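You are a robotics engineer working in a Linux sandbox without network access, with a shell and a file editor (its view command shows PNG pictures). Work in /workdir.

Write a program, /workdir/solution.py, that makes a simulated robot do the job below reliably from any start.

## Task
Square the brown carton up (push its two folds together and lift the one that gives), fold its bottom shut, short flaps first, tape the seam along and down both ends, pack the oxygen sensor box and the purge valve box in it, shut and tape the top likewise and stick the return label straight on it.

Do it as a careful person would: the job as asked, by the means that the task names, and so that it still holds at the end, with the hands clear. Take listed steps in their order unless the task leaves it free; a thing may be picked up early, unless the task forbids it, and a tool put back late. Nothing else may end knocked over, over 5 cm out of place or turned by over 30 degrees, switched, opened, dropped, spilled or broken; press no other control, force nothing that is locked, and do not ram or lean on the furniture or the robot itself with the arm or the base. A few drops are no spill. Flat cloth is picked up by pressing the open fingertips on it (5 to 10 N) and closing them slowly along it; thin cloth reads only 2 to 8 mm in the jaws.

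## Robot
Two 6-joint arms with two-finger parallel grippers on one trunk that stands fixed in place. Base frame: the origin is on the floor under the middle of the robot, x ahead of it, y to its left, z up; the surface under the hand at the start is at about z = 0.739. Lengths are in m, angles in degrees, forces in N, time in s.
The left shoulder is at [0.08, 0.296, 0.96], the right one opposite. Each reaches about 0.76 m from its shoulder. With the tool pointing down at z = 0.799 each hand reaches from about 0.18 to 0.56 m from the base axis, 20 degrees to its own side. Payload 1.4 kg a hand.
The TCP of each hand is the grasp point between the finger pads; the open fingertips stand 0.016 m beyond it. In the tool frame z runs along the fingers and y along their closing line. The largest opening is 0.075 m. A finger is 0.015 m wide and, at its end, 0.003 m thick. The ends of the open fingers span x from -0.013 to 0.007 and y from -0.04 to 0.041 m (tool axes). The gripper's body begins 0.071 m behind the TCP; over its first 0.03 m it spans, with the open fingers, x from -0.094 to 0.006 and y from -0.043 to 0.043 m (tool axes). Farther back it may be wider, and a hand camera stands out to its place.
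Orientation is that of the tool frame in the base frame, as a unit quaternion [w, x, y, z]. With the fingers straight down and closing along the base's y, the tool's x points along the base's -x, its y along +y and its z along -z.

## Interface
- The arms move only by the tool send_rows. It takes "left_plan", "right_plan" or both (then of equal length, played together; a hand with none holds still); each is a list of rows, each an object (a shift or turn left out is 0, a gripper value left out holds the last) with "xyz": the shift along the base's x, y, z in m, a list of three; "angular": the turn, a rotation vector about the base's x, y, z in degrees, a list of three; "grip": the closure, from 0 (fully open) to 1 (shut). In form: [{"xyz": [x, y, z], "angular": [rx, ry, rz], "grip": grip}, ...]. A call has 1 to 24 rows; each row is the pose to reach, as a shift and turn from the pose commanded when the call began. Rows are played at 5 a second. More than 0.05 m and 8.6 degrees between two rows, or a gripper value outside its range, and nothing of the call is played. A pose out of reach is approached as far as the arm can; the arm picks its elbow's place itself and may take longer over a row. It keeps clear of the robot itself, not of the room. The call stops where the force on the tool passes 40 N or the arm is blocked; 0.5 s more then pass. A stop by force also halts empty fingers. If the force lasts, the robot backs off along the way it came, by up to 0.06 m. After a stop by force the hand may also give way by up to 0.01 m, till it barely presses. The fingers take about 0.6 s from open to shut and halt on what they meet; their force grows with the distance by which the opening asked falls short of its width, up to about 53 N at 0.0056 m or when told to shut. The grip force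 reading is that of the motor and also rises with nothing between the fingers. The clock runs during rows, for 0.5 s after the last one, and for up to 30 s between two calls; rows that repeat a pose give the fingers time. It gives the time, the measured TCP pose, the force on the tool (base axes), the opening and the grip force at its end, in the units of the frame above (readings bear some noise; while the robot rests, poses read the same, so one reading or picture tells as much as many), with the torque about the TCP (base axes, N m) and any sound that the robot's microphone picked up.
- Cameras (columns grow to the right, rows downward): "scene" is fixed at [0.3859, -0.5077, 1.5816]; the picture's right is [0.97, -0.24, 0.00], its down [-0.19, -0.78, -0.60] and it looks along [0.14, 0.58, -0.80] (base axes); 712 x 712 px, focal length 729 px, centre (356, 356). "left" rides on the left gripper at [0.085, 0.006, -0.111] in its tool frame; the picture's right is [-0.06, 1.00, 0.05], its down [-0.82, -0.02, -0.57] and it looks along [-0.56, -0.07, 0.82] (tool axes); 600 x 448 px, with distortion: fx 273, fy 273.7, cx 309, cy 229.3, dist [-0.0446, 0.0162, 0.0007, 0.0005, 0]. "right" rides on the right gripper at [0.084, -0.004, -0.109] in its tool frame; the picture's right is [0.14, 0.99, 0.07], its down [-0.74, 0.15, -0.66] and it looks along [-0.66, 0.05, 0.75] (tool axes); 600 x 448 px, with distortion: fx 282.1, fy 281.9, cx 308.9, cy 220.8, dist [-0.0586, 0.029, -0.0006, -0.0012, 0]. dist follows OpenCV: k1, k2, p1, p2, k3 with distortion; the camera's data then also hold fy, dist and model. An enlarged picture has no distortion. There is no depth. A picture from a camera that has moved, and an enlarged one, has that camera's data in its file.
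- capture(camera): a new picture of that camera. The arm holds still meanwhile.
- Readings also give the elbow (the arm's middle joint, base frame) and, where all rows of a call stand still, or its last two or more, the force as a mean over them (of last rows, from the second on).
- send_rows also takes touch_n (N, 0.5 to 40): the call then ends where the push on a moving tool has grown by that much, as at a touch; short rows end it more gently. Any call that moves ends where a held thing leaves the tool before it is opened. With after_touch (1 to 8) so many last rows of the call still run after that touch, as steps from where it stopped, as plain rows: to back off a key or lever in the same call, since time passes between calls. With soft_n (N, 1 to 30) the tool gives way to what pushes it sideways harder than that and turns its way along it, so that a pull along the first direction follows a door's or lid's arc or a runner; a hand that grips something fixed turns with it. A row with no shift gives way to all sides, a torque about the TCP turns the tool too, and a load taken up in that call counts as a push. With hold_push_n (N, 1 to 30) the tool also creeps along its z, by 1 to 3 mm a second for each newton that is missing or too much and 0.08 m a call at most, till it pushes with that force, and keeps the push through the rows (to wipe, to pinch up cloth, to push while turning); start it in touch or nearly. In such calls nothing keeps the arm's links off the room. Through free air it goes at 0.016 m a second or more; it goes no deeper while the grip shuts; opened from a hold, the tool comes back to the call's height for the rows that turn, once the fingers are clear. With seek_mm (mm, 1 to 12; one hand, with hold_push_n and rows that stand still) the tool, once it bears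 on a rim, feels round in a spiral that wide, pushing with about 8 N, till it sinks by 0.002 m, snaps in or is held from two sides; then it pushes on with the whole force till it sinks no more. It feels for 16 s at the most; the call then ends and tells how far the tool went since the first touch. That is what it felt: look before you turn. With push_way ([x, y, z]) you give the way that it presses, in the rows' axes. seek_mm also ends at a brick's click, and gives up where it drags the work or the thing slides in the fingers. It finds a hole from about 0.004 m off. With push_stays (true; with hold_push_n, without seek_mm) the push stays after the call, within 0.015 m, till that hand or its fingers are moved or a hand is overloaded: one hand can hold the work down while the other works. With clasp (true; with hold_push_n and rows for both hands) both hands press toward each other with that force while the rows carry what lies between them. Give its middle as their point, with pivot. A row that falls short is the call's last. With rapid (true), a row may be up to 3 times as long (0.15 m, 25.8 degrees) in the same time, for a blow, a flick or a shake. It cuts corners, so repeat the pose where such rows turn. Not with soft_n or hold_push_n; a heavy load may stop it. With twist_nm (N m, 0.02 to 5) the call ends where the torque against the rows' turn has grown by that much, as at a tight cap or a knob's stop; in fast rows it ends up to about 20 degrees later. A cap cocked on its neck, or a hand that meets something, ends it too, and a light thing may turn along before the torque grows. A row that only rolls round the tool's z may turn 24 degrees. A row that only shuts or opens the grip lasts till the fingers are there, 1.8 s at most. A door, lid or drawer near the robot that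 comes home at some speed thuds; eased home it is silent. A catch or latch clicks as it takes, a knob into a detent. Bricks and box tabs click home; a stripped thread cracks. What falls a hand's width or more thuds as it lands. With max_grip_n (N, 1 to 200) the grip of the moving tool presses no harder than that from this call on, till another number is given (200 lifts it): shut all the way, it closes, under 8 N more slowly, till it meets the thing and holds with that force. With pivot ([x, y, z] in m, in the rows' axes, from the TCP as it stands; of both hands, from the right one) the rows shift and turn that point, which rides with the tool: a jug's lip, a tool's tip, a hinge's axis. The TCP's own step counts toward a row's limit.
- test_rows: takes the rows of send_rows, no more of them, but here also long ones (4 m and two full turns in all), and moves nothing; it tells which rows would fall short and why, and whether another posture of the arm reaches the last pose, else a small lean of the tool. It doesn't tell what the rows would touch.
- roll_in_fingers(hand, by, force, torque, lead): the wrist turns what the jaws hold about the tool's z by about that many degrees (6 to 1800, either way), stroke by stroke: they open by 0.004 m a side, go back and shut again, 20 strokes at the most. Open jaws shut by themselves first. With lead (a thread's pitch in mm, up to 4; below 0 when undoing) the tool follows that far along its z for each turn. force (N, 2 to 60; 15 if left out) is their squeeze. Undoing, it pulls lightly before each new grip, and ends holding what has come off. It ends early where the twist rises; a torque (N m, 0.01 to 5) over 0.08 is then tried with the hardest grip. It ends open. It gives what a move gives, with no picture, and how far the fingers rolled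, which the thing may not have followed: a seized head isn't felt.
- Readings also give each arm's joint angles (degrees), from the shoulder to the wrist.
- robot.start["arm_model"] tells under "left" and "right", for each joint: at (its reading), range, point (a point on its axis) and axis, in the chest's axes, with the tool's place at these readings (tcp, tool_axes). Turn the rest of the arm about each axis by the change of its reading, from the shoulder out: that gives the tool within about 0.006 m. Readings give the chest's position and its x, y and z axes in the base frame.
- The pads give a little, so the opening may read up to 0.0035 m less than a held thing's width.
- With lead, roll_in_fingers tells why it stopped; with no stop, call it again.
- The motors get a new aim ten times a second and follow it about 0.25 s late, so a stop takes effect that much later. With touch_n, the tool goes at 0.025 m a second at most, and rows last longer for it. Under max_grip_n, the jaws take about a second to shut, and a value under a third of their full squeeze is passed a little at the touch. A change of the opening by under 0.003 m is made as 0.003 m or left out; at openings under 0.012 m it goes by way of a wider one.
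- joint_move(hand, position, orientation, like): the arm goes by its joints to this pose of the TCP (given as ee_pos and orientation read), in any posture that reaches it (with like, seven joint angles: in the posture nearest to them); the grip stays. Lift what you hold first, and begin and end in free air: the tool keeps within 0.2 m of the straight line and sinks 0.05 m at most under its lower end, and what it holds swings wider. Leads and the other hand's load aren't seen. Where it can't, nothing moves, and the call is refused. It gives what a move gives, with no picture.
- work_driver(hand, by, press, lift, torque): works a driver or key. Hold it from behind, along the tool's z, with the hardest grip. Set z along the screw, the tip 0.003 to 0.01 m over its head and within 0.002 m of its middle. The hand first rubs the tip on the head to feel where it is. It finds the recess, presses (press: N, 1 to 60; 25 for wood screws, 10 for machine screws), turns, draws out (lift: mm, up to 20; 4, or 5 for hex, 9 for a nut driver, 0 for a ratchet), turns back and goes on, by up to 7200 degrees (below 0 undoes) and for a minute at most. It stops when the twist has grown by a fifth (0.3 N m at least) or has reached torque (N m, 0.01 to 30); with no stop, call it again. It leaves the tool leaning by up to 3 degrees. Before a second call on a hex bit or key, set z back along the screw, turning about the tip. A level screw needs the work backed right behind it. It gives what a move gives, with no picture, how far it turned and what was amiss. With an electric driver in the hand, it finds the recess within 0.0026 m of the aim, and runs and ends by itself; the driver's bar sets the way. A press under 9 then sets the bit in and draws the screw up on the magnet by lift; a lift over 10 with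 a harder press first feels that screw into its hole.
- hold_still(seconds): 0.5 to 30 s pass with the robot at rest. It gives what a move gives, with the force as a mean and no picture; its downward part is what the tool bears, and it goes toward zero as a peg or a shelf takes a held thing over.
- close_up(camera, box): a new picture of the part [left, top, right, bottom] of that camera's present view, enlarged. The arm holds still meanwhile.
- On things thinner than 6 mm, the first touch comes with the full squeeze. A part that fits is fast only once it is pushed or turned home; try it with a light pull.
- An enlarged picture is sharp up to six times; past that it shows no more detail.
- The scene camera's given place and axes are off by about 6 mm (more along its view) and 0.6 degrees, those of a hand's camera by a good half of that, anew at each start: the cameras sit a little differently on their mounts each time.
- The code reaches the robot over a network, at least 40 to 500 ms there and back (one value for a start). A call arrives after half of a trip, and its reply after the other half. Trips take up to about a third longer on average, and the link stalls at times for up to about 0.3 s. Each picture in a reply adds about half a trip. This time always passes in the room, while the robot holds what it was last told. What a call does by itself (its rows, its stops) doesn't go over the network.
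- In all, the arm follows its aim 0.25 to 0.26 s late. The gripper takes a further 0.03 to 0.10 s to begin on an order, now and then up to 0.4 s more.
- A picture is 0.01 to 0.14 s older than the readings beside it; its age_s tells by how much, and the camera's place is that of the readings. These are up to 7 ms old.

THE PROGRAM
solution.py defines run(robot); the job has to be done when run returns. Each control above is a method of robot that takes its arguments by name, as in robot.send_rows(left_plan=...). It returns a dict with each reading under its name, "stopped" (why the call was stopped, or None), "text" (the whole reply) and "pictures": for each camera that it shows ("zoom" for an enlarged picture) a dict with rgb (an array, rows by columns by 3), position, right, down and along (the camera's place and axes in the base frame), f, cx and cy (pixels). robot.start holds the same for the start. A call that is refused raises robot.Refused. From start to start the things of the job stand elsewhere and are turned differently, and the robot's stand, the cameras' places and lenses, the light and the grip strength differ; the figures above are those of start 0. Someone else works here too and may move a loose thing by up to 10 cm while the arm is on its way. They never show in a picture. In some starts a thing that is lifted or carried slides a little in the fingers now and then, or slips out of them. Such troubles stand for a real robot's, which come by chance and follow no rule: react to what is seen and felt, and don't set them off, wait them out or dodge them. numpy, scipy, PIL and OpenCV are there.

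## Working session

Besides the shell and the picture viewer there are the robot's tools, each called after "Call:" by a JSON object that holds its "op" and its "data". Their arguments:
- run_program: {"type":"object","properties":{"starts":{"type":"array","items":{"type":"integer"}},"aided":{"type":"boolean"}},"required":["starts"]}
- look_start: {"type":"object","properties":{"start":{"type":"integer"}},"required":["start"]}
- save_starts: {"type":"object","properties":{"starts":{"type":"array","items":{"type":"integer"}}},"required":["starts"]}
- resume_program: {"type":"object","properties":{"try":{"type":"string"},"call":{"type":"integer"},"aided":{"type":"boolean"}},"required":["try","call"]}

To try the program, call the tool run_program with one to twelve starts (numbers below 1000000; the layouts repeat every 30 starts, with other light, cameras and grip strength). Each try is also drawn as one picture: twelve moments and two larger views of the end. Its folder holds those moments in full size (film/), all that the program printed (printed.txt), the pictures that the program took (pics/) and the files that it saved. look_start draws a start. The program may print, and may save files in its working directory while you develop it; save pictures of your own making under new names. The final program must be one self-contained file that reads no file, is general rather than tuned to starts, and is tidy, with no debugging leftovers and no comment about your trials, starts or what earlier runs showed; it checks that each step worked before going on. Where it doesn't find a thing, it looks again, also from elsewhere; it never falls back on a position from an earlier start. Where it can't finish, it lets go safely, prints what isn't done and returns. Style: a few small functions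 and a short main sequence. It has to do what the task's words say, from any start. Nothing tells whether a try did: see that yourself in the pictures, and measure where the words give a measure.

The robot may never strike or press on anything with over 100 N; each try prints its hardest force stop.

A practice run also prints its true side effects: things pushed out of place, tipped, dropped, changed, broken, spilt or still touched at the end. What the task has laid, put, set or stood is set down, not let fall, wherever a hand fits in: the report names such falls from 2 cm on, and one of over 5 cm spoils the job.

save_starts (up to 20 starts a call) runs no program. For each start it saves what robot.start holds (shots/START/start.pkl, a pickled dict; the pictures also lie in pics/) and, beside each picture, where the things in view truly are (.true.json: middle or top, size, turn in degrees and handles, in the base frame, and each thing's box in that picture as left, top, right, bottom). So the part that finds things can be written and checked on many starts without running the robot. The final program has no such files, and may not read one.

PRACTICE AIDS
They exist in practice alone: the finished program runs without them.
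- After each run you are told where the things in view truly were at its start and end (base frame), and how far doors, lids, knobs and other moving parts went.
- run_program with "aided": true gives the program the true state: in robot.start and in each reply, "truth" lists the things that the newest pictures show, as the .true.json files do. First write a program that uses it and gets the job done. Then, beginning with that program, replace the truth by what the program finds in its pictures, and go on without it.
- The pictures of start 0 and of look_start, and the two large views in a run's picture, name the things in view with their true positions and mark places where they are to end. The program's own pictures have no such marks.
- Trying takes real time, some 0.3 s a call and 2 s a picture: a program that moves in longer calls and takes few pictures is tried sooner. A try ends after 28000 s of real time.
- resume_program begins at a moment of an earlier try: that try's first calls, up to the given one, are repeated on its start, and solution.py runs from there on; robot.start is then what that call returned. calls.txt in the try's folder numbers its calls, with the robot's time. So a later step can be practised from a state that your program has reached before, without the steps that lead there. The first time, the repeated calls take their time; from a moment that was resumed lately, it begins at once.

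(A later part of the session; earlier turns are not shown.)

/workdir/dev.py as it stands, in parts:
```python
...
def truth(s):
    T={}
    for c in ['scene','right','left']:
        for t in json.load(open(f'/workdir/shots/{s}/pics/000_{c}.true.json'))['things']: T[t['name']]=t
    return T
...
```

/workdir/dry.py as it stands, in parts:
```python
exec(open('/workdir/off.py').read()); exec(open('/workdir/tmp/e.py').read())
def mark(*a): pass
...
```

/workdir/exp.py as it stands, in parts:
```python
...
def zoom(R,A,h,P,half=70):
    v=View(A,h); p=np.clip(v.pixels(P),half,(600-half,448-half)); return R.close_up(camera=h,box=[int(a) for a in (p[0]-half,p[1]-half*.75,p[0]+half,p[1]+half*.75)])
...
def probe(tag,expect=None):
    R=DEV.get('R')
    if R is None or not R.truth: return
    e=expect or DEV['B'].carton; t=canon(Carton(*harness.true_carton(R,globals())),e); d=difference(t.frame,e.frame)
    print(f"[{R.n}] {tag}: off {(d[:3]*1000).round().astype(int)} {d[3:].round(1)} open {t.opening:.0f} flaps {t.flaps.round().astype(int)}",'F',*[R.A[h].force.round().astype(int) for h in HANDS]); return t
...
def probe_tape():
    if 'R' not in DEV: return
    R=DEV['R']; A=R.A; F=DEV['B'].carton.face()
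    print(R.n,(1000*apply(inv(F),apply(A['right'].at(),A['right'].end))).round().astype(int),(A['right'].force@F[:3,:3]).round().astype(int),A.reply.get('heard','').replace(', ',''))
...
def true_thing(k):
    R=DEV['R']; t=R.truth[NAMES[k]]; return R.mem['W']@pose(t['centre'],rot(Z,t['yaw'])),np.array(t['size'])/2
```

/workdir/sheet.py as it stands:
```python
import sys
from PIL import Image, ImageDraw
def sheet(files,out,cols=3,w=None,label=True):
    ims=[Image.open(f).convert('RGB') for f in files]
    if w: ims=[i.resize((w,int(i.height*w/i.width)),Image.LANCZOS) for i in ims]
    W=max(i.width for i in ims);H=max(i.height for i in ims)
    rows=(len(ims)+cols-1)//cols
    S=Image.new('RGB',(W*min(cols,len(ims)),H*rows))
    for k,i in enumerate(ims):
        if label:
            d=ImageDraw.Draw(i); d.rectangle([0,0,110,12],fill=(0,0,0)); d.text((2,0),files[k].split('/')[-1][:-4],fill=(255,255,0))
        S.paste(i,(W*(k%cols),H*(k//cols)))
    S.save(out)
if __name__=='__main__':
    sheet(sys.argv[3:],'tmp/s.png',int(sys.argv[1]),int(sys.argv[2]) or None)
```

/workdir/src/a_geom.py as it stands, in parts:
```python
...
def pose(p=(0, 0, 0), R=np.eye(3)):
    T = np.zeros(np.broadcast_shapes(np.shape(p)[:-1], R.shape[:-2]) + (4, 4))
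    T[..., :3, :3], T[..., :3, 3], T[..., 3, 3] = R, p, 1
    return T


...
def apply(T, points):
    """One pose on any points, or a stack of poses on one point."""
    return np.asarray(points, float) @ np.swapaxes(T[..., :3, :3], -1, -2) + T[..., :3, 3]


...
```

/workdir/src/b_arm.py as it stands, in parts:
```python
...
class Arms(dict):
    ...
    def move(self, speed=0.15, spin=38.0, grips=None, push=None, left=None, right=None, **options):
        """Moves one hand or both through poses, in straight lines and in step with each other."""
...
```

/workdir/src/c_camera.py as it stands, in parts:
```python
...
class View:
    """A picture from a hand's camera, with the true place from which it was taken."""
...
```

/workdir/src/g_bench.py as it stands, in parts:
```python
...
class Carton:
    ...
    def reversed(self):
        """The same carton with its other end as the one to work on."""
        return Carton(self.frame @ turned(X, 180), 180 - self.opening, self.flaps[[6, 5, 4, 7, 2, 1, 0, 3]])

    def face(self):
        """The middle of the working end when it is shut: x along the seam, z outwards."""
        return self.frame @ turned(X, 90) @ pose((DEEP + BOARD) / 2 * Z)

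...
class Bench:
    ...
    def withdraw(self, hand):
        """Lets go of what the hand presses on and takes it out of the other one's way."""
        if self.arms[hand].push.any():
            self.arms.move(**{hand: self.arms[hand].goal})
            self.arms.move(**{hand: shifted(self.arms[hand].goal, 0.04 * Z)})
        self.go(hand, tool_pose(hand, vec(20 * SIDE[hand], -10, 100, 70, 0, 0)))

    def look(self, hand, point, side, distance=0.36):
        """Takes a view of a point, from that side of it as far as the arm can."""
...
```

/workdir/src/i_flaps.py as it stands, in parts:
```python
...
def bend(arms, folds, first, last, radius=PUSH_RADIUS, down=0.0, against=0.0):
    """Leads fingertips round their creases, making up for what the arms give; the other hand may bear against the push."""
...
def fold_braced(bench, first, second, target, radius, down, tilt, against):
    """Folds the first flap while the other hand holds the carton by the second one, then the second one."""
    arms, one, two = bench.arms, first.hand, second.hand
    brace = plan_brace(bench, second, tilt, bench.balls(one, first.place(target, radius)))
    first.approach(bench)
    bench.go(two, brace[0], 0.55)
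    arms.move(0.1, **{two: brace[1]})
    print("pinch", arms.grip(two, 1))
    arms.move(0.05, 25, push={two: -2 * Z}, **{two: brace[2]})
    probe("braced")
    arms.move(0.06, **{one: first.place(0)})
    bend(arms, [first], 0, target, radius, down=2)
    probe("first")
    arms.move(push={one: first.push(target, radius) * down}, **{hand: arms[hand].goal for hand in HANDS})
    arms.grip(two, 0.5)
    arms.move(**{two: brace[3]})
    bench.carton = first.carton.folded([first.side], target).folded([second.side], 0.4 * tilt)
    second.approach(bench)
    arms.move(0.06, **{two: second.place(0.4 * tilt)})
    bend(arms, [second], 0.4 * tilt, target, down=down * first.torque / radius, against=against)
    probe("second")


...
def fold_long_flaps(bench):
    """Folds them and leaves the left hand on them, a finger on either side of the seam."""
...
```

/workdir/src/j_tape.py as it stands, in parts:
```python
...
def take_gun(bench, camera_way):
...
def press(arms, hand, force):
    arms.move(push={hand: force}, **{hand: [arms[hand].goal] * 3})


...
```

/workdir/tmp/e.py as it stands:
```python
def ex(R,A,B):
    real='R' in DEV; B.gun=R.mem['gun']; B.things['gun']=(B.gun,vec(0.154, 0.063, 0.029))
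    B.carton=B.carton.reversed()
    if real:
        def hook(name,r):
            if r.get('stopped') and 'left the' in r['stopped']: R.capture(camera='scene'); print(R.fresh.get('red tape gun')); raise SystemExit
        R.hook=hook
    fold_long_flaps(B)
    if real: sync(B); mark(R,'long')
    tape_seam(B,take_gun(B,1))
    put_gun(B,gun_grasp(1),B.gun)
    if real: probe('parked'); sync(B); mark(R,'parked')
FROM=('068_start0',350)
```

```bash
cd /workdir && python3 - <<'E'
s=open('src/i_flaps.py').read()
s=s.replace("bend(arms, [first], 0, target, radius, down=2)","bend(arms, [first], 0, target, radius, 2, 1)")
open('src/i_flaps.py','w').write(s)
s=open('tmp/e.py').read()
s=s.replace("    fold_long_flaps(B)\n","""    global note
    old=note
    def note(what,*a):
        if what.startswith('bend'): probe(what)
        else: old(what,*a)
    fold_long_flaps(B)
    note=old
""")
open('tmp/e.py','w').write(s)
E
```

```text
(no output)
```

Call:
{"op": "resume_program", "data": {"try": "068_start0", "call": 350, "aided": true}}

```text
start 0: the program ran to its end; ended at 686 s after 117 calls; force stops 0; side effects: none; picture: runs/071_start0/film.png
truly, at the start (base frame, m): brown carton middle [0.465, -0.003, 0.741], turned -92.0 degrees; oxygen sensor box middle [0.473, 0.309, 0.757], turned 55.0 degrees; brown carton inside top [0.42, -0.001, 0.827], turned -92.0 degrees; purge valve box middle [0.351, 0.18, 0.76], turned -25.0 degrees; return label middle [0.58, 0.249, 0.814], turned -88.0 degrees; brown carton front bottom flap middle [0.371, 0.001, 0.741], turned to 0.0 degrees (shut 90.0, open 0.0); brown carton left bottom flap middle [0.376, 0.036, 0.748], turned to 0.0 degrees (shut 90.0, open 0.0); brown carton back bottom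 flap middle [0.364, -0.168, 0.751], turned to 0.0 degrees (shut 90.0, open 0.0); brown carton right bottom flap middle [0.366, -0.204, 0.744], turned to -0.0 degrees (shut 90.0, open 0.0); brown carton left wall middle [0.466, 0.033, 0.748], turned to 2.0 degrees (shut 90.0, open 0.0); brown carton back wall middle [0.458, -0.172, 0.751], turned to 178.0 degrees (shut 90.0, open 0.0); brown carton right wall middle [0.456, -0.208, 0.744], turned to 2.0 degrees (shut 90.0, open 0.0); brown carton left top flap middle [0.556, 0.029, 0.748], turned to 0.0 degrees (shut 90.0, open 0.0); brown carton front top flap middle [0.558, -0.006, 0.741], turned to 0.0 degrees (shut 90.0, open 0.0); brown carton back top flap middle [0.551, -0.176, 0.751], turned to 0.0 degrees (shut 90.0, open 0.0); label feeder middle [0.606, 0.25, 0.776], turned -88.0 degrees
truly, at the end (base frame, m): brown carton middle [0.469, -0.002, 0.791], turned -57.0 degrees; oxygen sensor box middle [0.398, -0.042, 0.807], turned 30.0 degrees; return label middle [0.58, 0.249, 0.814], turned -88.0 degrees; red tape gun middle [0.447, -0.478, 0.768], turned 63.0 degrees; brown carton right wall middle [0.46, -0.149, 0.791], turned to 92.1 degrees (shut 90.0, open 0.0); brown carton left wall middle [0.329, 0.056, 0.791], turned to 92.1 degrees (shut 90.0, open 0.0); brown carton right top flap middle [0.439, -0.112, 0.831], turned to 99.4 degrees (shut 90.0, open 0.0); label feeder middle [0.606, 0.25, 0.776], turned -88.0 degrees; brown carton left top flap middle [0.351, 0.019, 0.833], turned to 96.3 degrees (shut 90.0, open 0.0)
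truly, parts that move: brown carton front bottom flap turns from 90 (shut) to 0 (open) degrees: 0 at the start, 0 to 90 on the way, 90 at the end; brown carton left bottom flap turns from 90 (shut) to 0 (open) degrees: 0 at the start, 0 to 89.8 on the way, 89.7 at the end; brown carton back bottom flap turns from 90 (shut) to 0 (open) degrees: 0 at the start, 0 to 90 on the way, 90 at the end; brown carton right bottom flap turns from 90 (shut) to 0 (open) degrees: -0 at the start, -0 to -0 on the way, -0 at the end; brown carton left wall turns from 90 (shut) to 0 (open) degrees: 2 at the start, 2 to 92.1 on the way, 92.1 at the end; brown carton back wall turns from 90 (shut) to 0 (open) degrees: 178 at the start, 87.9 to 178 on the way, 87.9 at the end; brown carton right wall turns from 90 (shut) to 0 (open) degrees: 2 at the start, 2 to 92.1 on the way, 92.1 at the end; brown carton left top flap turns from 90 (shut) to 0 (open) degrees: 0 at the start, 0 to 96.4 on the way, 96.3 at the end
0.1] open 88 flaps [90 99  9 96 90 90 90 90] F [8 1 1] [-2 -1 23]
[398] bend 17 [0 0 0] [0 1 0]: off [-1  6  0] [0.1 0.  0. ] open 88 flaps [90 99 18 96 90 90 90 90] F [11  2  2] [-1 -1 22]
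[400] bend 26 [-1  0  1] [0 0 0]: off [-1  6  0] [ 0.1 -0.   0.1] open 88 flaps [90 99 26 96 90 90 90 90] F [11  1  2] [-2  0 23]
[402] bend 35 [-1 -1  1] [0 0 1]: off [-1  6  0] [0.1 0.  0.1] open 88 flaps [90 99 35 96 90 90 90 90] F [8 1 4] [-2 -1 23]
[404] bend 44 [ 0 -1  2] [-1  0  3]: off [-1  6  0] [0.1 0.  0.1] open 88 flaps [90 99 46 96 90 90 90 90] F [8 0 3] [-2  0 23]
[406] bend 54 [ 0 -1  3] [-1 -1  5]: off [-1  6  0] [ 0.1 -0.   0.1] open 88 flaps [90 99 55 96 90 90 90 90] F [8 1 3] [-2  0 23]
[408] bend 63 [-2 -2  2] [-3 -3  6]: off [0 6 0] [0.1 0.  0.1] open 88 flaps [90 99 63 96 90 90 90 90] F [9 0 4] [-3 -2 23]
[410] bend 72 [-3 -2  1] [-4 -4  7]: off [0 6 0] [0.1 0.1 0.1] open 88 flaps [90 99 71 96 90 90 90 90] F [7 0 4] [-1  0 22]
[412] bend 81 [-3 -3  1] [-7 -6  8]: off [-1  6  0] [0.1 0.  0.1] open 88 flaps [90 99 80 96 90 90 90 90] F [5 1 5] [-2 -1 23]
[414] bend 90 [9 1 2] [-1 -5  9]: off [0 6 0] [0.1 0.  0.1] open 88 flaps [90 99 90 96 90 90 90 90] F [ 0 -1  5] [-2  1 22]
[416] bend 90 [10  2  2] [ 4 -4 11]: off [0 6 0] [0.1 0.  0.1] open 88 flaps [90 99 90 96 90 90 90 90] F [-4  0  4] [-2 -1 23]
[418] bend 90 [8 0 2] [10 -4 12]: off [0 6 0] [0.1 0.  0.1] open 88 flaps [90 99 90 96 90 90 90 90] F [-4  0  4] [-2  0 22]
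[420] bend 90 [3 0 2] [12 -4 14]: off [0 6 0] [0.1 0.  0.1] open 88 flaps [90 99 90 96 90 90 90 90] F [-3  1  3] [-2 -1 22]
[421] second: off [0 6 0] [0.1 0.  0.1] open 88 flaps [90 99 90 96 90 90 90 90] F [-3  1  3] [-2 -1 22]
[426] held: off [0 6 0] [0.1 0.  0.1] open 88 flaps [90 99 90 96 90 90 90 90] F [ 0  0 11] [ 3  1 -1]
MARK long 428
gun width 0.0219
436 [139   3 -56] [ 3  2 -5] 
437 [138   2 -57] [ 6  1 -7] rip
438 [138   0  -6] [ 5  0 -7] snaprip
439 [137   0  -6] [ 2  1 -5] 
440 [109   3  20] [ 2  3 -3] 
441 [108   3  20] [1 0 3] rip
442 [63  6 20] [1 1 3] rip
  beside [ -0.085   0.065   2.774 -37.667 -39.01 ] left 0.07
448 [-111    5   20] [ 3 -1  2] ripriprip
449 [-111    4   19] [ 1 -3 -4] 
450 [-144    4  -11] [ 5 -4 -3] 
451 [-143    4  -12] [-3 -1 -3] rip
452 [-143    4  -52] [-5  0 -2] ripsnaprip
453 [-146    4  -48] [-6  2 -5] snap
454 [-162    0  -53] [ 3 -2 -5] 
458 [-167    0   41] [ 1 -1 -6] 
[465] parked: off [ 3 -1  0] [-0.  0.  1.] open 88 flaps [90 99 90 96 90 90 90 90] F [2 1 1] [ 0  0 -1]
MARK parked 467
```

View /workdir/runs/071_start0/film.png

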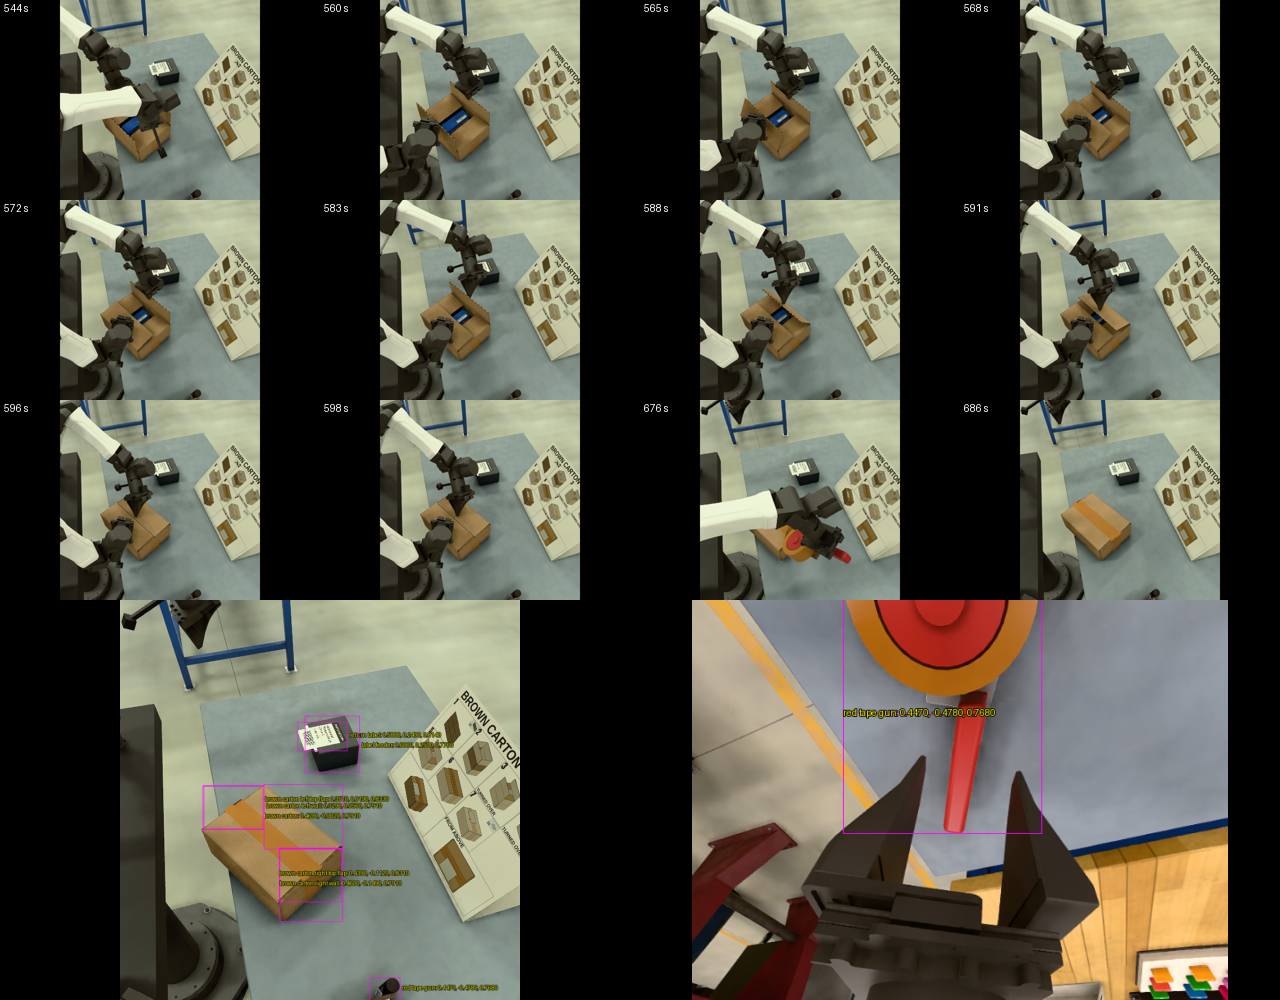

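```bash
cd /workdir && cat runs/064_start0/printed.txt | head -30; head -22 runs/071_start0/printed.txt | cut -c1-150
```

```text
gun width 0.0219
206 [141   2 -55] [ 3  2 -3] 
207 [141   3 -55] [ 7  1 -3] 
208 [141   2  -5] [ 5  0 -6] rip
209 [139   3  -2] [ 2  1 -3] 
210 [108   1  16] [ 2  1 -5] 
211 [107  -3  12] [1 0 3] rip
212 [62  1 11] [1 2 2] riprip
  beside [ -0.084   0.065   4.628 -37.935 -36.706] left 0.06
218 [-110    1   12] [ 2 -3 -1] ripriprip
219 [-111    0   12] [ 1 -3 -7] 
220 [-137    0  -11] [ 0  1 -2] 
221 [-134   -1  -10] [-5  0 -2] rip
222 [-134   -1  -57] [-3  0 -2] rip
223 [-141    3  -55] [-6  1 -3] snap
224 [-148  -31   19] [  3  -5 -11] 
[234] parked: off [ 4 -2  0] [ 0.  -0.1  1.9] open 92 flaps [90 91 90 90  0  0 -1  3] F [2 0 2] [ 4 -3 -1]
MARK parked 236
[242] clasped: off [-2 -1  0] [-0.   0.  -1.3] open 92 flaps [90 91 90 90  0  0 -1  3] F [-7  9  2] [ 4 -7 -1]
[244] lifted: off [-9 -1 -2] [ 0.8  5.8 -3.1] open 92 flaps [90 90 90 90  0  0  1  3] F [-4  4 -2] [ 6 -7 -1]
[249] carried: off [-6  4 -2] [0.1 0.1 0.7] open 92 flaps [90 90 90 90  0  0  1  3] F [ 2 -2 -2] [-4  3  1]
MARK laid 250
pinch 0.0027
[358] braced: off [0 1 2] [-0.5 -0.3  0.2] open 88 flaps [ 0 99  0 96 90 90 90 90] F [-2  1  1] [0 0 2]
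[361] bend 4 [ 1  1  0 -2  0 -2] [ 2  0 -1  0  0  0]: off [-4  3  0] [ 0.1 -0.1  0.2] open 88 flaps [ 5 99  0 96 90 90 90 90] F [-3  2  0] [-4 -2 -1]
[363] bend 8 [ 1  2  0 -3  0 -2] [ 3  2 -1 -2  0 -2]: off [-4  3  1] [0.3 0.  0.1] open 88 flaps [ 8 99  0 96 90 90 90 90] F [-2  4  0] [-4 -1  0]
[365] bend 17 [ 1  3  0 -3  0 -2] [ 4  4 -1 -4  0 -4]: off [-4  3  1] [ 0.4 -0.   0.2] open 88 flaps [16 99  0 96 90 90 90 90] F [1 4 0] [-7 -4  3]
[367] bend 26 [-1  0  0 -1  0 -2] [ 3  4 -1 -5  0 -5]: off [-1  6  0] [ 0.2 -0.1 -0.2] open 88 flaps [21 99  0 96 90 90 90 90] F [4 1 0] [-5 -5  5]
[369] bend 35 [-1  0  0 -1  0 -3] [ 2  5 -1 -6  0 -7]: off [-1  6  0] [ 0.1 -0.1 -0.2] open 88 flaps [30 99  0 96 90 90 90 90] F [6 0 0] [-7 -4  4]
[371] bend 44 [-1  0  0 -2 -1 -2] [ 1  5 -1 -7 -1 -9]: off [-1  6  0] [ 0.  0. -0.] open 88 flaps [40 99  0 96 90 90 90 90] F [ 6 -2  0] [-5 -3  7]
[373] bend 54 [-1  0  0 -2 -1 -3] [  0   4  -1  -9  -2 -12]: off [-1  6  0] [ 0.   0.  -0.1] open 88 flaps [49 99  0 96 90 90 90 90] F [2 0 0] [-4 -3 
[375] bend 63 [-2 -1  0  5  1  8] [ 0  4 -1 -5 -1 -6]: off [-1  6  0] [ 0.  0. -0.] open 88 flaps [65 99  0 96 90 90 90 90] F [ 7 -2  2] [-1 -1  7]
[377] bend 63 [-2 -1  0  4  2  8] [-1  3 -1 -3  0 -1]: off [-1  6  0] [ 0.  -0.  -0.1] open 88 flaps [65 99  1 96 90 90 90 90] F [ 8 -3  2] [-2 -1  2]
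[379] bend 63 [-1 -1  0  2  1  5] [-2  2 -1 -2  1  1]: off [-1  6  0] [ 0.1  0.  -0.1] open 88 flaps [64 99  1 96 90 90 90 90] F [ 8 -1  3] [-4 -1  2]
[381] bend 72 [-1 -1  0  2  1  2] [-3  1 -1  0  2  3]: off [-1  6  0] [0.1 0.  0. ] open 88 flaps [71 99  1 96 90 90 90 90] F [5 0 2] [-2 -2  7]
[383] bend 81 [-1 -1  0  1  0  2] [-4  0 -1  0  2  5]: off [0 6 0] [0.1 0.  0.1] open 88 flaps [82 99  1 96 90 90 90 90] F [ 7 -3  2] [-2 -2  7]
[385] bend 90 [-1 -1  0  2  0  1] [-5  0 -1  1  1  5]: off [-1  6  0] [0.1 0.1 0.1] open 88 flaps [90 99  1 96 90 90 90 90] F [ 4 -1  3] [0 0 8]
[386] first: off [-1  6  0] [0.1 0.1 0.1] open 88 flaps [90 99  1 96 90 90 90 90] F [ 4 -1  3] [0 0 8]
[394] bend 4 [0 0 0] [0 0 0]: off [-1  6  0] [ 0.1 -0.   0. ] open 88 flaps [90 99  5 96 90 90 90 90] F [6 0 2] [-2 -2 23]
[396] bend 8 [0 0 0] [0 0 0]: off [0 6 0] [0.1 0.  0.1] open 88 flaps [90 99  9 96 90 90 90 90] F [8 1 1] [-2 -1 23]
[398] bend 17 [0 0 0] [0 1 0]: off [-1  6  0] [0.1 0.  0. ] open 88 flaps [90 99 18 96 90 90 90 90] F [11  2  2] [-1 -1 22]
[400] bend 26 [-1  0  1] [0 0 0]: off [-1  6  0] [ 0.1 -0.   0.1] open 88 flaps [90 99 26 96 90 90 90 90] F [11  1  2] [-2  0 23]
[402] bend 35 [-1 -1  1] [0 0 1]: off [-1  6  0] [0.1 0.  0.1] open 88 flaps [90 99 35 96 90 90 90 90] F [8 1 4] [-2 -1 23]
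[404] bend 44 [ 0 -1  2] [-1  0  3]: off [-1  6  0] [0.1 0.  0.1] open 88 flaps [90 99 46 96 90 90 90 90] F [8 0 3] [-2  0 23]
```

```bash
cd /workdir && cat > tmp/e.py <<'E'
def ex(R,A,B):
    B.carton=B.carton.reversed(); F=B.carton.face()
    for h,s in (('left',-1),('right',1)):
        P=apply(F,(s*0.12,0,-0.03))
        B.look(h,P,F[:3,:3]@(s,0,0.7),0.25); zoom(R,A,h,P,130)
        B.withdraw(h)
    P=B.things['label'][0][:3,3]
    B.look('left',P,vec(-1,0.6,0.8),0.22); zoom(R,A,'left',P,130)
    B.look('left',P,vec(-0.2,1,0.25),0.25); zoom(R,A,'left',P,130)
    print(R.truth['return label'],R.truth['label feeder'])
FROM=('071_start0',467)
E
```

```text
(no output)
```

Call:
{"op": "resume_program", "data": {"try": "071_start0", "call": 467, "aided": true}}

```text
start 0: the program ran to its end; ended at 722 s after 21 calls; force stops 0; side effects: none; picture: runs/072_start0/film.png
truly, at the start (base frame, m): brown carton middle [0.465, -0.003, 0.741], turned -92.0 degrees; oxygen sensor box middle [0.473, 0.309, 0.757], turned 55.0 degrees; brown carton inside top [0.42, -0.001, 0.827], turned -92.0 degrees; purge valve box middle [0.351, 0.18, 0.76], turned -25.0 degrees; return label middle [0.58, 0.249, 0.814], turned -88.0 degrees; brown carton front bottom flap middle [0.371, 0.001, 0.741], turned to 0.0 degrees (shut 90.0, open 0.0); brown carton left bottom flap middle [0.376, 0.036, 0.748], turned to 0.0 degrees (shut 90.0, open 0.0); brown carton back bottom flap middle [0.364, -0.168, 0.751], turned to 0.0 degrees (shut 90.0, open 0.0); brown carton right bottom flap middle [0.366, -0.204, 0.744], turned to -0.0 degrees (shut 90.0, open 0.0); brown carton left wall middle [0.466, 0.033, 0.748], turned to 2.0 degrees (shut 90.0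, open 0.0); brown carton back wall middle [0.458, -0.172, 0.751], turned to 178.0 degrees (shut 90.0, open 0.0); brown carton right wall middle [0.456, -0.208, 0.744], turned to 2.0 degrees (shut 90.0, open 0.0); brown carton left top flap middle [0.556, 0.029, 0.748], turned to 0.0 degrees (shut 90.0, open 0.0); brown carton front top flap middle [0.558, -0.006, 0.741], turned to 0.0 degrees (shut 90.0, open 0.0); brown carton back top flap middle [0.551, -0.176, 0.751], turned to 0.0 degrees (shut 90.0, open 0.0); label feeder middle [0.606, 0.25, 0.776], turned -88.0 degrees
truly, at the end (base frame, m): brown carton middle [0.469, -0.002, 0.791], turned -57.0 degrees; return label middle [0.58, 0.249, 0.814], turned -88.0 degrees; label feeder middle [0.606, 0.25, 0.776], turned -88.0 degrees; brown carton left wall middle [0.329, 0.056, 0.791], turned to 92.1 degrees (shut 90.0, open 0.0); brown carton left top flap middle [0.351, 0.019, 0.833], turned to 96.3 degrees (shut 90.0, open 0.0); red tape gun middle [0.449, -0.477, 0.768], turned 64.0 degrees; brown carton front top flap middle [0.433, -0.025, 0.842], turned to 90.5 degrees (shut 90.0, open 0.0); brown carton right top flap middle [0.439, -0.112, 0.831], turned to 99.4 degrees (shut 90.0, open 0.0); brown carton right wall middle [0.46, -0.149, 0.791], turned to 92.1 degrees (shut 90.0, open 0.0); brown carton back top flap middle [0.356, -0.067, 0.842], turned to 90.4 degrees (shut 90.0, open 0.0); brown carton back wall middle [0.32, -0.091, 0.791], turned to 87.9 degrees (shut 90.0, open 0.0); brown carton back bottom flap middle [0.356, -0.067, 0.741], turned to 90.0 degrees (shut 90.0, open 0.0)
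truly, parts that move: brown carton front bottom flap turns from 90 (shut) to 0 (open) degrees: 0 at the start, 0 to 0 on the way, 0 at the end; brown carton left bottom flap turns from 90 (shut) to 0 (open) degrees: 0 at the start, 0 to 89.8 on the way, 89.7 at the end; brown carton back bottom flap turns from 90 (shut) to 0 (open) degrees: 0 at the start, 0 to 90 on the way, 90 at the end; brown carton right bottom flap turns from 90 (shut) to 0 (open) degrees: -0 at the start, -0 to 89.7 on the way, 89.7 at the end; brown carton left wall turns from 90 (shut) to 0 (open) degrees: 2 at the start, 2 to 92.1 on the way, 92.1 at the end; brown carton back wall turns from 90 (shut) to 0 (open) degrees: 178 at the start, 87.9 to 178 on the way, 87.9 at the end; brown carton right wall turns from 90 (shut) to 0 (open) degrees: 2 at the start, 2 to 92.1 on the way, 92.1 at the end; brown carton left top flap turns from 90 (shut) to 0 (open) degrees: 0 at the start, 0 to 96.4 on the way, 96.3 at the end
{'name': 'return label', 'centre': [0.58, 0.249, 0.814], 'size': [0.076, 0.114, 0.0], 'yaw': -88.0, 'tilt': 0, 'foot_top_z': [0.813, 0.815]} {'name': 'label feeder', 'centre': [0.606, 0.25, 0.776], 'size': [0.12, 0.118, 0.075], 'yaw': -88.0, 'tilt': 0, 'foot_top_z': [0.739, 0.814]}
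```

```bash
cd /workdir && ls runs/072_start0/pics/*.png; python3 sheet.py 2 600 runs/072_start0/pics/*zoom*.png
```

```text
runs/072_start0/pics/528_scene.png
runs/072_start0/pics/530_left.png
runs/072_start0/pics/531_left.png
runs/072_start0/pics/532_zoom.png
runs/072_start0/pics/536_right.png
runs/072_start0/pics/537_right.png
runs/072_start0/pics/538_zoom.png
runs/072_start0/pics/542_left.png
runs/072_start0/pics/543_left.png
runs/072_start0/pics/544_zoom.png
runs/072_start0/pics/546_left.png
runs/072_start0/pics/547_left.png
runs/072_start0/pics/548_zoom.png
```

View /workdir/tmp/s.png

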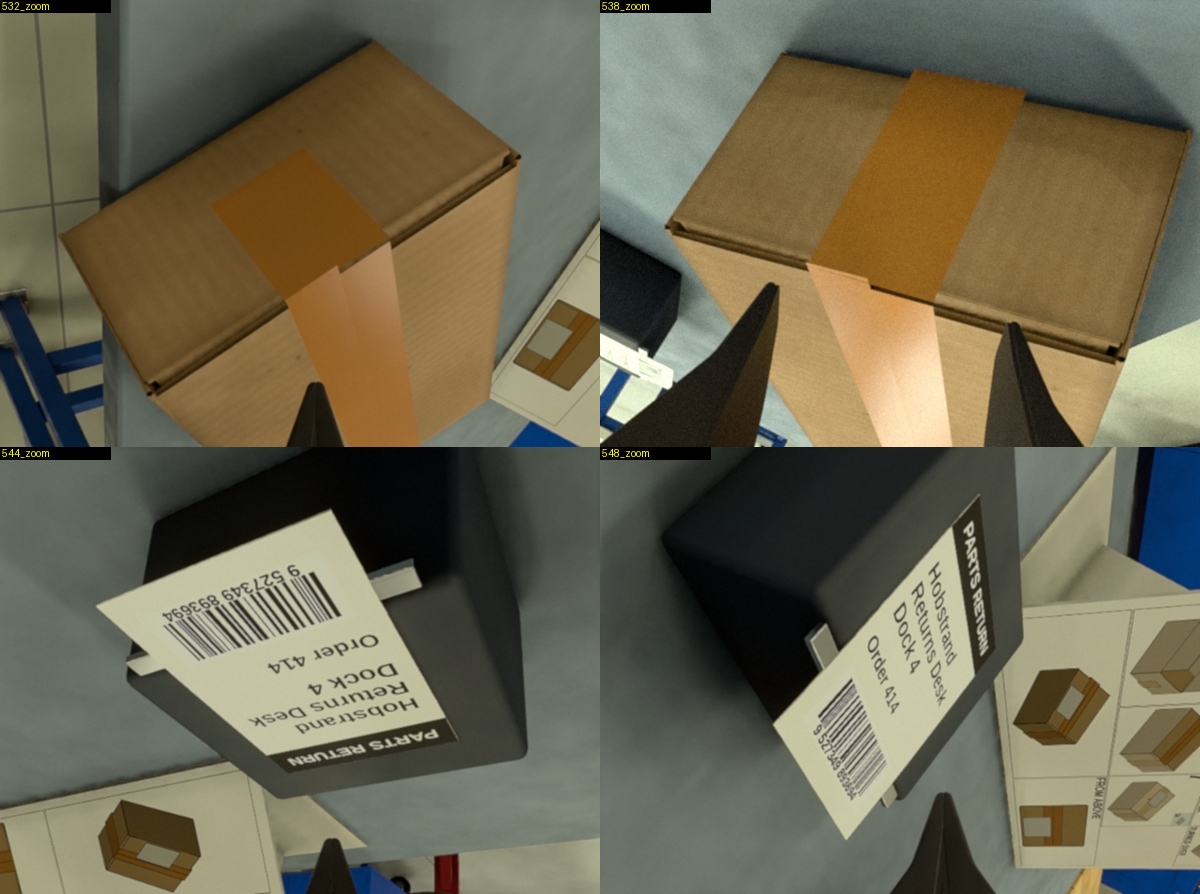

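```bash
cd /workdir && for r in $(grep -l rip runs/*/printed.txt); do echo "== $r"; grep -n "rip\|snap" $r | head -4 | cut -c1-110; done | head -120
```

```text
== runs/003_start18/printed.txt
9:left_grip_width: 0.075
17:right_grip_width: 0.075
25:['stopped', 'text', 't', 'left_ee_pos', 'left_orientation', 'left_wrist_force', 'left_wrist_torque', 'left_
== runs/004_start18/printed.txt
18:    return self.move(0.24, 42, grips, **{
25:    return self.send({hand: path[1:] for hand, path in paths.items()}, grips, **options)
== runs/005_start0/printed.txt
13:right_grip_width: 0.0
== runs/039_start0/printed.txt
9:left_ {'t', 'chest position', 'right_wrist_force', 'right_grip_width', 'text', 'truth', 'pictures', 'right_e
== runs/051_start0/printed.txt
7:heard: rip, rip
== runs/052_start0/printed.txt
8:164 top [43.  2. 14.] [ 1.  -3.8 -2.1]  rip
== runs/053_start0/printed.txt
3:155 up [136.   0. -41.] [ 5.3 -1.5 -8.3]  rip
9:165 top [50.  1. 14.] [ 1.6  0.2 -0.1]  snap, rip
12:171 top [-52.   2.  14.] [ 2.  -1.8 -1.3]  rip, rip, rip
== runs/054_start0/printed.txt
1:154 press [136.   2. -45.] [ 6.3  1.3 -4.1]  rip
2:155 up [136.  -1.  -8.] [ 4.9  0.1 -6.4]  rip
5:159 down [105.  -1.  14.] [0.7 0.3 3.6]  rip
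6:161 top [60.  3. 14.] [ 2.3 -2.5 -1.7]  rip
== runs/060_start0/printed.txt
4:208 [138   4  -1] [ 6  2 -3] riprip
7:211 [106  -4  11] [1 1 0] rip
8:212 [61  0 11] [1 2 2] riprip
10:218 [-109   -1   11] [ 1 -2  0] ripriprip
== runs/064_start0/printed.txt
4:208 [141   2  -5] [ 5  0 -6] rip
7:211 [107  -3  12] [1 0 3] rip
8:212 [62  1 11] [1 2 2] riprip
10:218 [-110    1   12] [ 2 -3 -1] ripriprip
== runs/071_start0/printed.txt
36:437 [138   2 -57] [ 6  1 -7] rip
37:438 [138   0  -6] [ 5  0 -7] snaprip
40:441 [108   3  20] [1 0 3] rip
41:442 [63  6 20] [1 1 3] rip
```

```bash
cd /workdir && cat > tmp/e.py <<'E'
def ex(R,A,B):
    B.carton=B.carton.reversed(); face=B.carton.face(); arms=A
    B.gun=R.mem['gun']; 
    View(A,'right'); print(R.fresh.get('red tape gun'),R.truth['red tape gun']); B.gun=true_thing('gun')[0]
    press(A,'left',-24*Z)
    grasp=take_gun(B,1); end=LONG / 2 + BOARD + ROLLER_RADIUS
    def gun(along, up, raised):
        return face @ pose((along, 0, up), rot(X, 90) @ rot(Z, -raised)) @ pose(-ROLLER) @ grasp
    def roll(push_along, push_up, *places):
        arms.move(0.05, push=dict(right=face[:3, :3] @ (push_along, 0, push_up)),
                  right=[gun(*place) for place in places] or [arms["right"].goal] * 2)
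        print(push_along,end=' '); probe_tape()
    def side():
        R.close_up(camera='scene',box=[250,380,480,610]); View(A,'right'); t=R.fresh.get('red tape gun'); print(t and (t['centre'],t['yaw'],t['tilt']), (1000*apply(inv(A['right'].at()@inv(grasp))@R.mem['W'],t['centre'])).round(),A['right'].width)
    B.go("right", gun(end + 0.02, -0.06, 100)); side()
    roll(0, 0, (end+0.006, -0.06, 100));roll(0, 0, (end, -0.06, 100))
    for f in (2,3,4,5,6,8,10): roll(-f,0)
    side()
    for z in (-0.05,-0.04,-0.03,-0.02,-0.01): roll(-9,0.6,(end,z,100))
    side()
    roll(0,0); roll(0,0,(end+0.03,0.03,100)); side(); probe('end')
FROM=('071_start0',428)
E
```

```text
(no output)
```

Call:
{"op": "resume_program", "data": {"try": "071_start0", "call": 428, "aided": true}}

```text
start 0: the program ran to its end; ended at 648 s after 35 calls; force stops 0; side effects: ship carton back top is still touched; ship carton front top is still touched; ship gun is still touched; picture: runs/073_start0/film.png
truly, at the start (base frame, m): brown carton middle [0.465, -0.003, 0.741], turned -92.0 degrees; oxygen sensor box middle [0.473, 0.309, 0.757], turned 55.0 degrees; brown carton inside top [0.42, -0.001, 0.827], turned -92.0 degrees; purge valve box middle [0.351, 0.18, 0.76], turned -25.0 degrees; return label middle [0.58, 0.249, 0.814], turned -88.0 degrees; brown carton front bottom flap middle [0.371, 0.001, 0.741], turned to 0.0 degrees (shut 90.0, open 0.0); brown carton left bottom flap middle [0.376, 0.036, 0.748], turned to 0.0 degrees (shut 90.0, open 0.0); brown carton back bottom flap middle [0.364, -0.168, 0.751], turned to 0.0 degrees (shut 90.0, open 0.0); brown carton right bottom flap middle [0.366, -0.204, 0.744], turned to -0.0 degrees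 (shut 90.0, open 0.0); brown carton left wall middle [0.466, 0.033, 0.748], turned to 2.0 degrees (shut 90.0, open 0.0); brown carton back wall middle [0.458, -0.172, 0.751], turned to 178.0 degrees (shut 90.0, open 0.0); brown carton right wall middle [0.456, -0.208, 0.744], turned to 2.0 degrees (shut 90.0, open 0.0); brown carton left top flap middle [0.556, 0.029, 0.748], turned to 0.0 degrees (shut 90.0, open 0.0); brown carton front top flap middle [0.558, -0.006, 0.741], turned to 0.0 degrees (shut 90.0, open 0.0); brown carton back top flap middle [0.551, -0.176, 0.751], turned to 0.0 degrees (shut 90.0, open 0.0); label feeder middle [0.606, 0.25, 0.776], turned -88.0 degrees
truly, at the end (base frame, m): brown carton middle [0.467, -0.003, 0.791], turned -58.0 degrees; oxygen sensor box middle [0.395, -0.041, 0.807], turned 29.0 degrees; return label middle [0.58, 0.249, 0.814], turned -88.0 degrees; brown carton back top flap middle [0.353, -0.066, 0.842], turned to 90.4 degrees (shut 90.0, open 0.0); brown carton front top flap middle [0.431, -0.025, 0.842], turned to 90.5 degrees (shut 90.0, open 0.0); red tape gun middle [0.522, -0.247, 0.999], turned 129.0 degrees; brown carton left top flap middle [0.349, 0.021, 0.833], turned to 96.3 degrees (shut 90.0, open 0.0); brown carton right top flap middle [0.435, -0.112, 0.831], turned to 99.4 degrees (shut 90.0, open 0.0); brown carton back wall middle [0.316, -0.088, 0.791], turned to 87.9 degrees (shut 90.0, open 0.0); brown carton left wall middle [0.328, 0.058, 0.791], turned to 92.1 degrees (shut 90.0, open 0.0); brown carton left bottom flap middle [0.349, 0.021, 0.744], turned to 89.7 degrees (shut 90.0, open 0.0); brown carton right wall middle [0.456, -0.149, 0.791], turned to 92.1 degrees (shut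 90.0, open 0.0); label feeder middle [0.606, 0.25, 0.776], turned -88.0 degrees; leaflet middle [0.837, -0.071, 0.872], turned -88.0 degrees
truly, parts that move: brown carton front bottom flap turns from 90 (shut) to 0 (open) degrees: 0 at the start, 0 to 0 on the way, 0 at the end; brown carton left bottom flap turns from 90 (shut) to 0 (open) degrees: 0 at the start, 0 to 89.8 on the way, 89.7 at the end; brown carton back bottom flap turns from 90 (shut) to 0 (open) degrees: 0 at the start, 0 to 90 on the way, 90 at the end; brown carton right bottom flap turns from 90 (shut) to 0 (open) degrees: -0 at the start, -0 to -0 on the way, -0 at the end; brown carton left wall turns from 90 (shut) to 0 (open) degrees: 2 at the start, 2 to 92.1 on the way, 92.1 at the end; brown carton back wall turns from 90 (shut) to 0 (open) degrees: 178 at the start, 87.9 to 178 on the way, 87.9 at the end; brown carton right wall turns from 90 (shut) to 0 (open) degrees: 2 at the start, 2 to 92.1 on the way, 92.1 at the end; brown carton left top flap turns from 90 (shut) to 0 (open) degrees: 0 at the start, 0 to 96.4 on the way, 96.3 at the end
{'name': 'red tape gun', 'centre': [0.453, -0.483, 0.768], 'size': [0.307, 0.125, 0.058], 'yaw': 65.0, 'tilt': 0, 'foot_top_z': [0.739, 0.797], 'handles': [[0.429, -0.575, 0.768]]} {'name': 'red tape gun', 'centre': [0.453, -0.483, 0.768], 'size': [0.307, 0.125, 0.058], 'yaw': 65.0, 'tilt': 0, 'foot_top_z': [0.739, 0.797], 'handles': [[0.429, -0.575, 0.768]]}
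gun width 0.0219
([0.514, -0.237, 0.911], 128.0, 89) [ 5. -2. -3.] 0.0219
0 441 [142   2 -57] [ 1  0 -4] 
0 442 [138   2 -56] [ 3  2 -5] 
-2 443 [138   2 -57] [ 5  3 -5] 
-3 444 [138   2 -57] [ 4  1 -5] 
-4 445 [138   2 -57] [ 5  2 -5] rip
-5 446 [137   2 -57] [ 6  0 -4] 
-6 447 [137   2 -57] [ 6  0 -4] 
-8 448 [137   2 -57] [ 8  0 -5] 
-10 449 [136   2 -57] [10  0 -3] 
([0.506, -0.221, 0.913], 126.0, 89) [ 5. -0. -4.] 0.0219
-9 452 [135   0 -51] [ 8 -1 -5] 
-9 453 [135  -1 -42] [ 7 -1 -6] snaprip
-9 454 [135  -1 -30] [ 8  0 -5] 
-9 455 [135  -1 -22] [ 9  0 -6] 
-9 456 [135  -1 -11] [ 8 -1 -6] rip
([0.505, -0.222, 0.957], 131.0, 88) [ 6.  0. -4.] 0.0219
0 459 [136   0  -9] [-2 -1 -8] 
0 460 [166   0  30] [-1  0 -7] 
([0.522, -0.247, 0.999], 129.0, 89) [ 6.  0. -5.] 0.0219
[463] end: off [0 0 0] [ 0. -0. -0.] open 88 flaps [90 99 90 96 90 90 90 90] F [ 0  0 22] [-1  1 -7]
```

```bash
cd /workdir && cat > tmp/e.py <<'E'
def ex(R,A,B):
    F=B.carton.face()
    for h,s in (('left',-1),('right',1)):
        P=apply(F,(s*0.12,0,-0.03))
        B.look(h,P,F[:3,:3]@(s,0,0.7),0.25); zoom(R,A,h,P,130)
        B.withdraw(h)
FROM=('064_start0',236)
E
```

```text
(no output)
```

Call:
{"op": "resume_program", "data": {"try": "064_start0", "call": 236, "aided": true}}

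```text
start 0: the program ran to its end; ended at 391 s after 12 calls; force stops 0; side effects: none; picture: runs/074_start0/film.png
truly, at the start (base frame, m): brown carton middle [0.465, -0.003, 0.741], turned -92.0 degrees; oxygen sensor box middle [0.473, 0.309, 0.757], turned 55.0 degrees; brown carton inside top [0.42, -0.001, 0.827], turned -92.0 degrees; purge valve box middle [0.351, 0.18, 0.76], turned -25.0 degrees; return label middle [0.58, 0.249, 0.814], turned -88.0 degrees; brown carton front bottom flap middle [0.371, 0.001, 0.741], turned to 0.0 degrees (shut 90.0, open 0.0); brown carton left bottom flap middle [0.376, 0.036, 0.748], turned to 0.0 degrees (shut 90.0, open 0.0); brown carton back bottom flap middle [0.364, -0.168, 0.751], turned to 0.0 degrees (shut 90.0, open 0.0); brown carton right bottom flap middle [0.366, -0.204, 0.744], turned to -0.0 degrees (shut 90.0, open 0.0); brown carton left wall middle [0.466, 0.033, 0.748], turned to 2.0 degrees (shut 90.0, open 0.0); brown carton back wall middle [0.458, -0.172, 0.751], turned to 178.0 degrees (shut 90.0, open 0.0); brown carton right wall middle [0.456, -0.208, 0.744], turned to 2.0 degrees (shut 90.0, open 0.0); brown carton left top flap middle [0.556, 0.029, 0.748], turned to 0.0 degrees (shut 90.0, open 0.0); brown carton front top flap middle [0.558, -0.006, 0.741], turned to 0.0 degrees (shut 90.0, open 0.0); brown carton back top flap middle [0.551, -0.176, 0.751], turned to 0.0 degrees (shut 90.0, open 0.0); label feeder middle [0.606, 0.25, 0.776], turned -88.0 degrees
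truly, at the end (base frame, m): brown carton middle [0.368, -0.174, 0.875], turned -52.0 degrees; oxygen sensor box middle [0.473, 0.309, 0.757], turned 55.0 degrees; brown carton inside top [0.437, -0.121, 0.92], turned -52.0 degrees; purge valve box middle [0.357, 0.227, 0.76], turned -2.0 degrees; return label middle [0.58, 0.249, 0.814], turned -88.0 degrees; brown carton front bottom flap middle [0.402, -0.147, 0.926], turned to 90.3 degrees (shut 90.0, open 0.0); brown carton right bottom flap middle [0.482, -0.181, 0.922], turned to 90.7 degrees (shut 90.0, open 0.0); brown carton right wall middle [0.509, -0.214, 0.875], turned to 92.1 degrees (shut 90.0, open 0.0); brown carton front top flap middle [0.368, -0.173, 0.782], turned to 0.3 degrees (shut 90.0, open 0.0); red tape gun middle [0.517, -0.497, 0.768], turned 100.0 degrees; brown carton back bottom flap middle [0.468, -0.089, 0.926], turned to 90.3 degrees (shut 90.0, open 0.0); brown carton left bottom flap middle [0.388, -0.055, 0.922], turned to 90.0 degrees (shut 90.0, open 0.0); brown carton right top flap middle [0.509, -0.215, 0.786], turned to 0.0 degrees (shut 90.0, open 0.0); label feeder middle [0.606, 0.25, 0.776], turned -88.0 degrees; brown carton left wall middle [0.361, -0.021, 0.875], turned to 92.1 degrees (shut 90.0, open 0.0); brown carton back wall middle [0.502, -0.063, 0.875], turned to 87.9 degrees (shut 90.0, open 0.0)
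truly, parts that move: brown carton front bottom flap turns from 90 (shut) to 0 (open) degrees: 0 at the start, 0 to 90.3 on the way, 90.3 at the end; brown carton left bottom flap turns from 90 (shut) to 0 (open) degrees: 0 at the start, 0 to 90.1 on the way, 90 at the end; brown carton back bottom flap turns from 90 (shut) to 0 (open) degrees: 0 at the start, 0 to 90.3 on the way, 90.3 at the end; brown carton right bottom flap turns from 90 (shut) to 0 (open) degrees: -0 at the start, -0 to 90.7 on the way, 90.7 at the end; brown carton left wall turns from 90 (shut) to 0 (open) degrees: 2 at the start, 2 to 92.1 on the way, 92.1 at the end; brown carton back wall turns from 90 (shut) to 0 (open) degrees: 178 at the start, 87.9 to 178 on the way, 87.9 at the end; brown carton right wall turns from 90 (shut) to 0 (open) degrees: 2 at the start, 2 to 92.1 on the way, 92.1 at the end; brown carton left top flap turns from 90 (shut) to 0 (open) degrees: 0 at the start, 0 to 2.8 on the way, 2.8 at the end
```

```bash
cd /workdir && python3 sheet.py 3 500 runs/074_start0/pics/*zoom*.png runs/073_start0/pics/*zoom*.png
```

```text
(no output)
```

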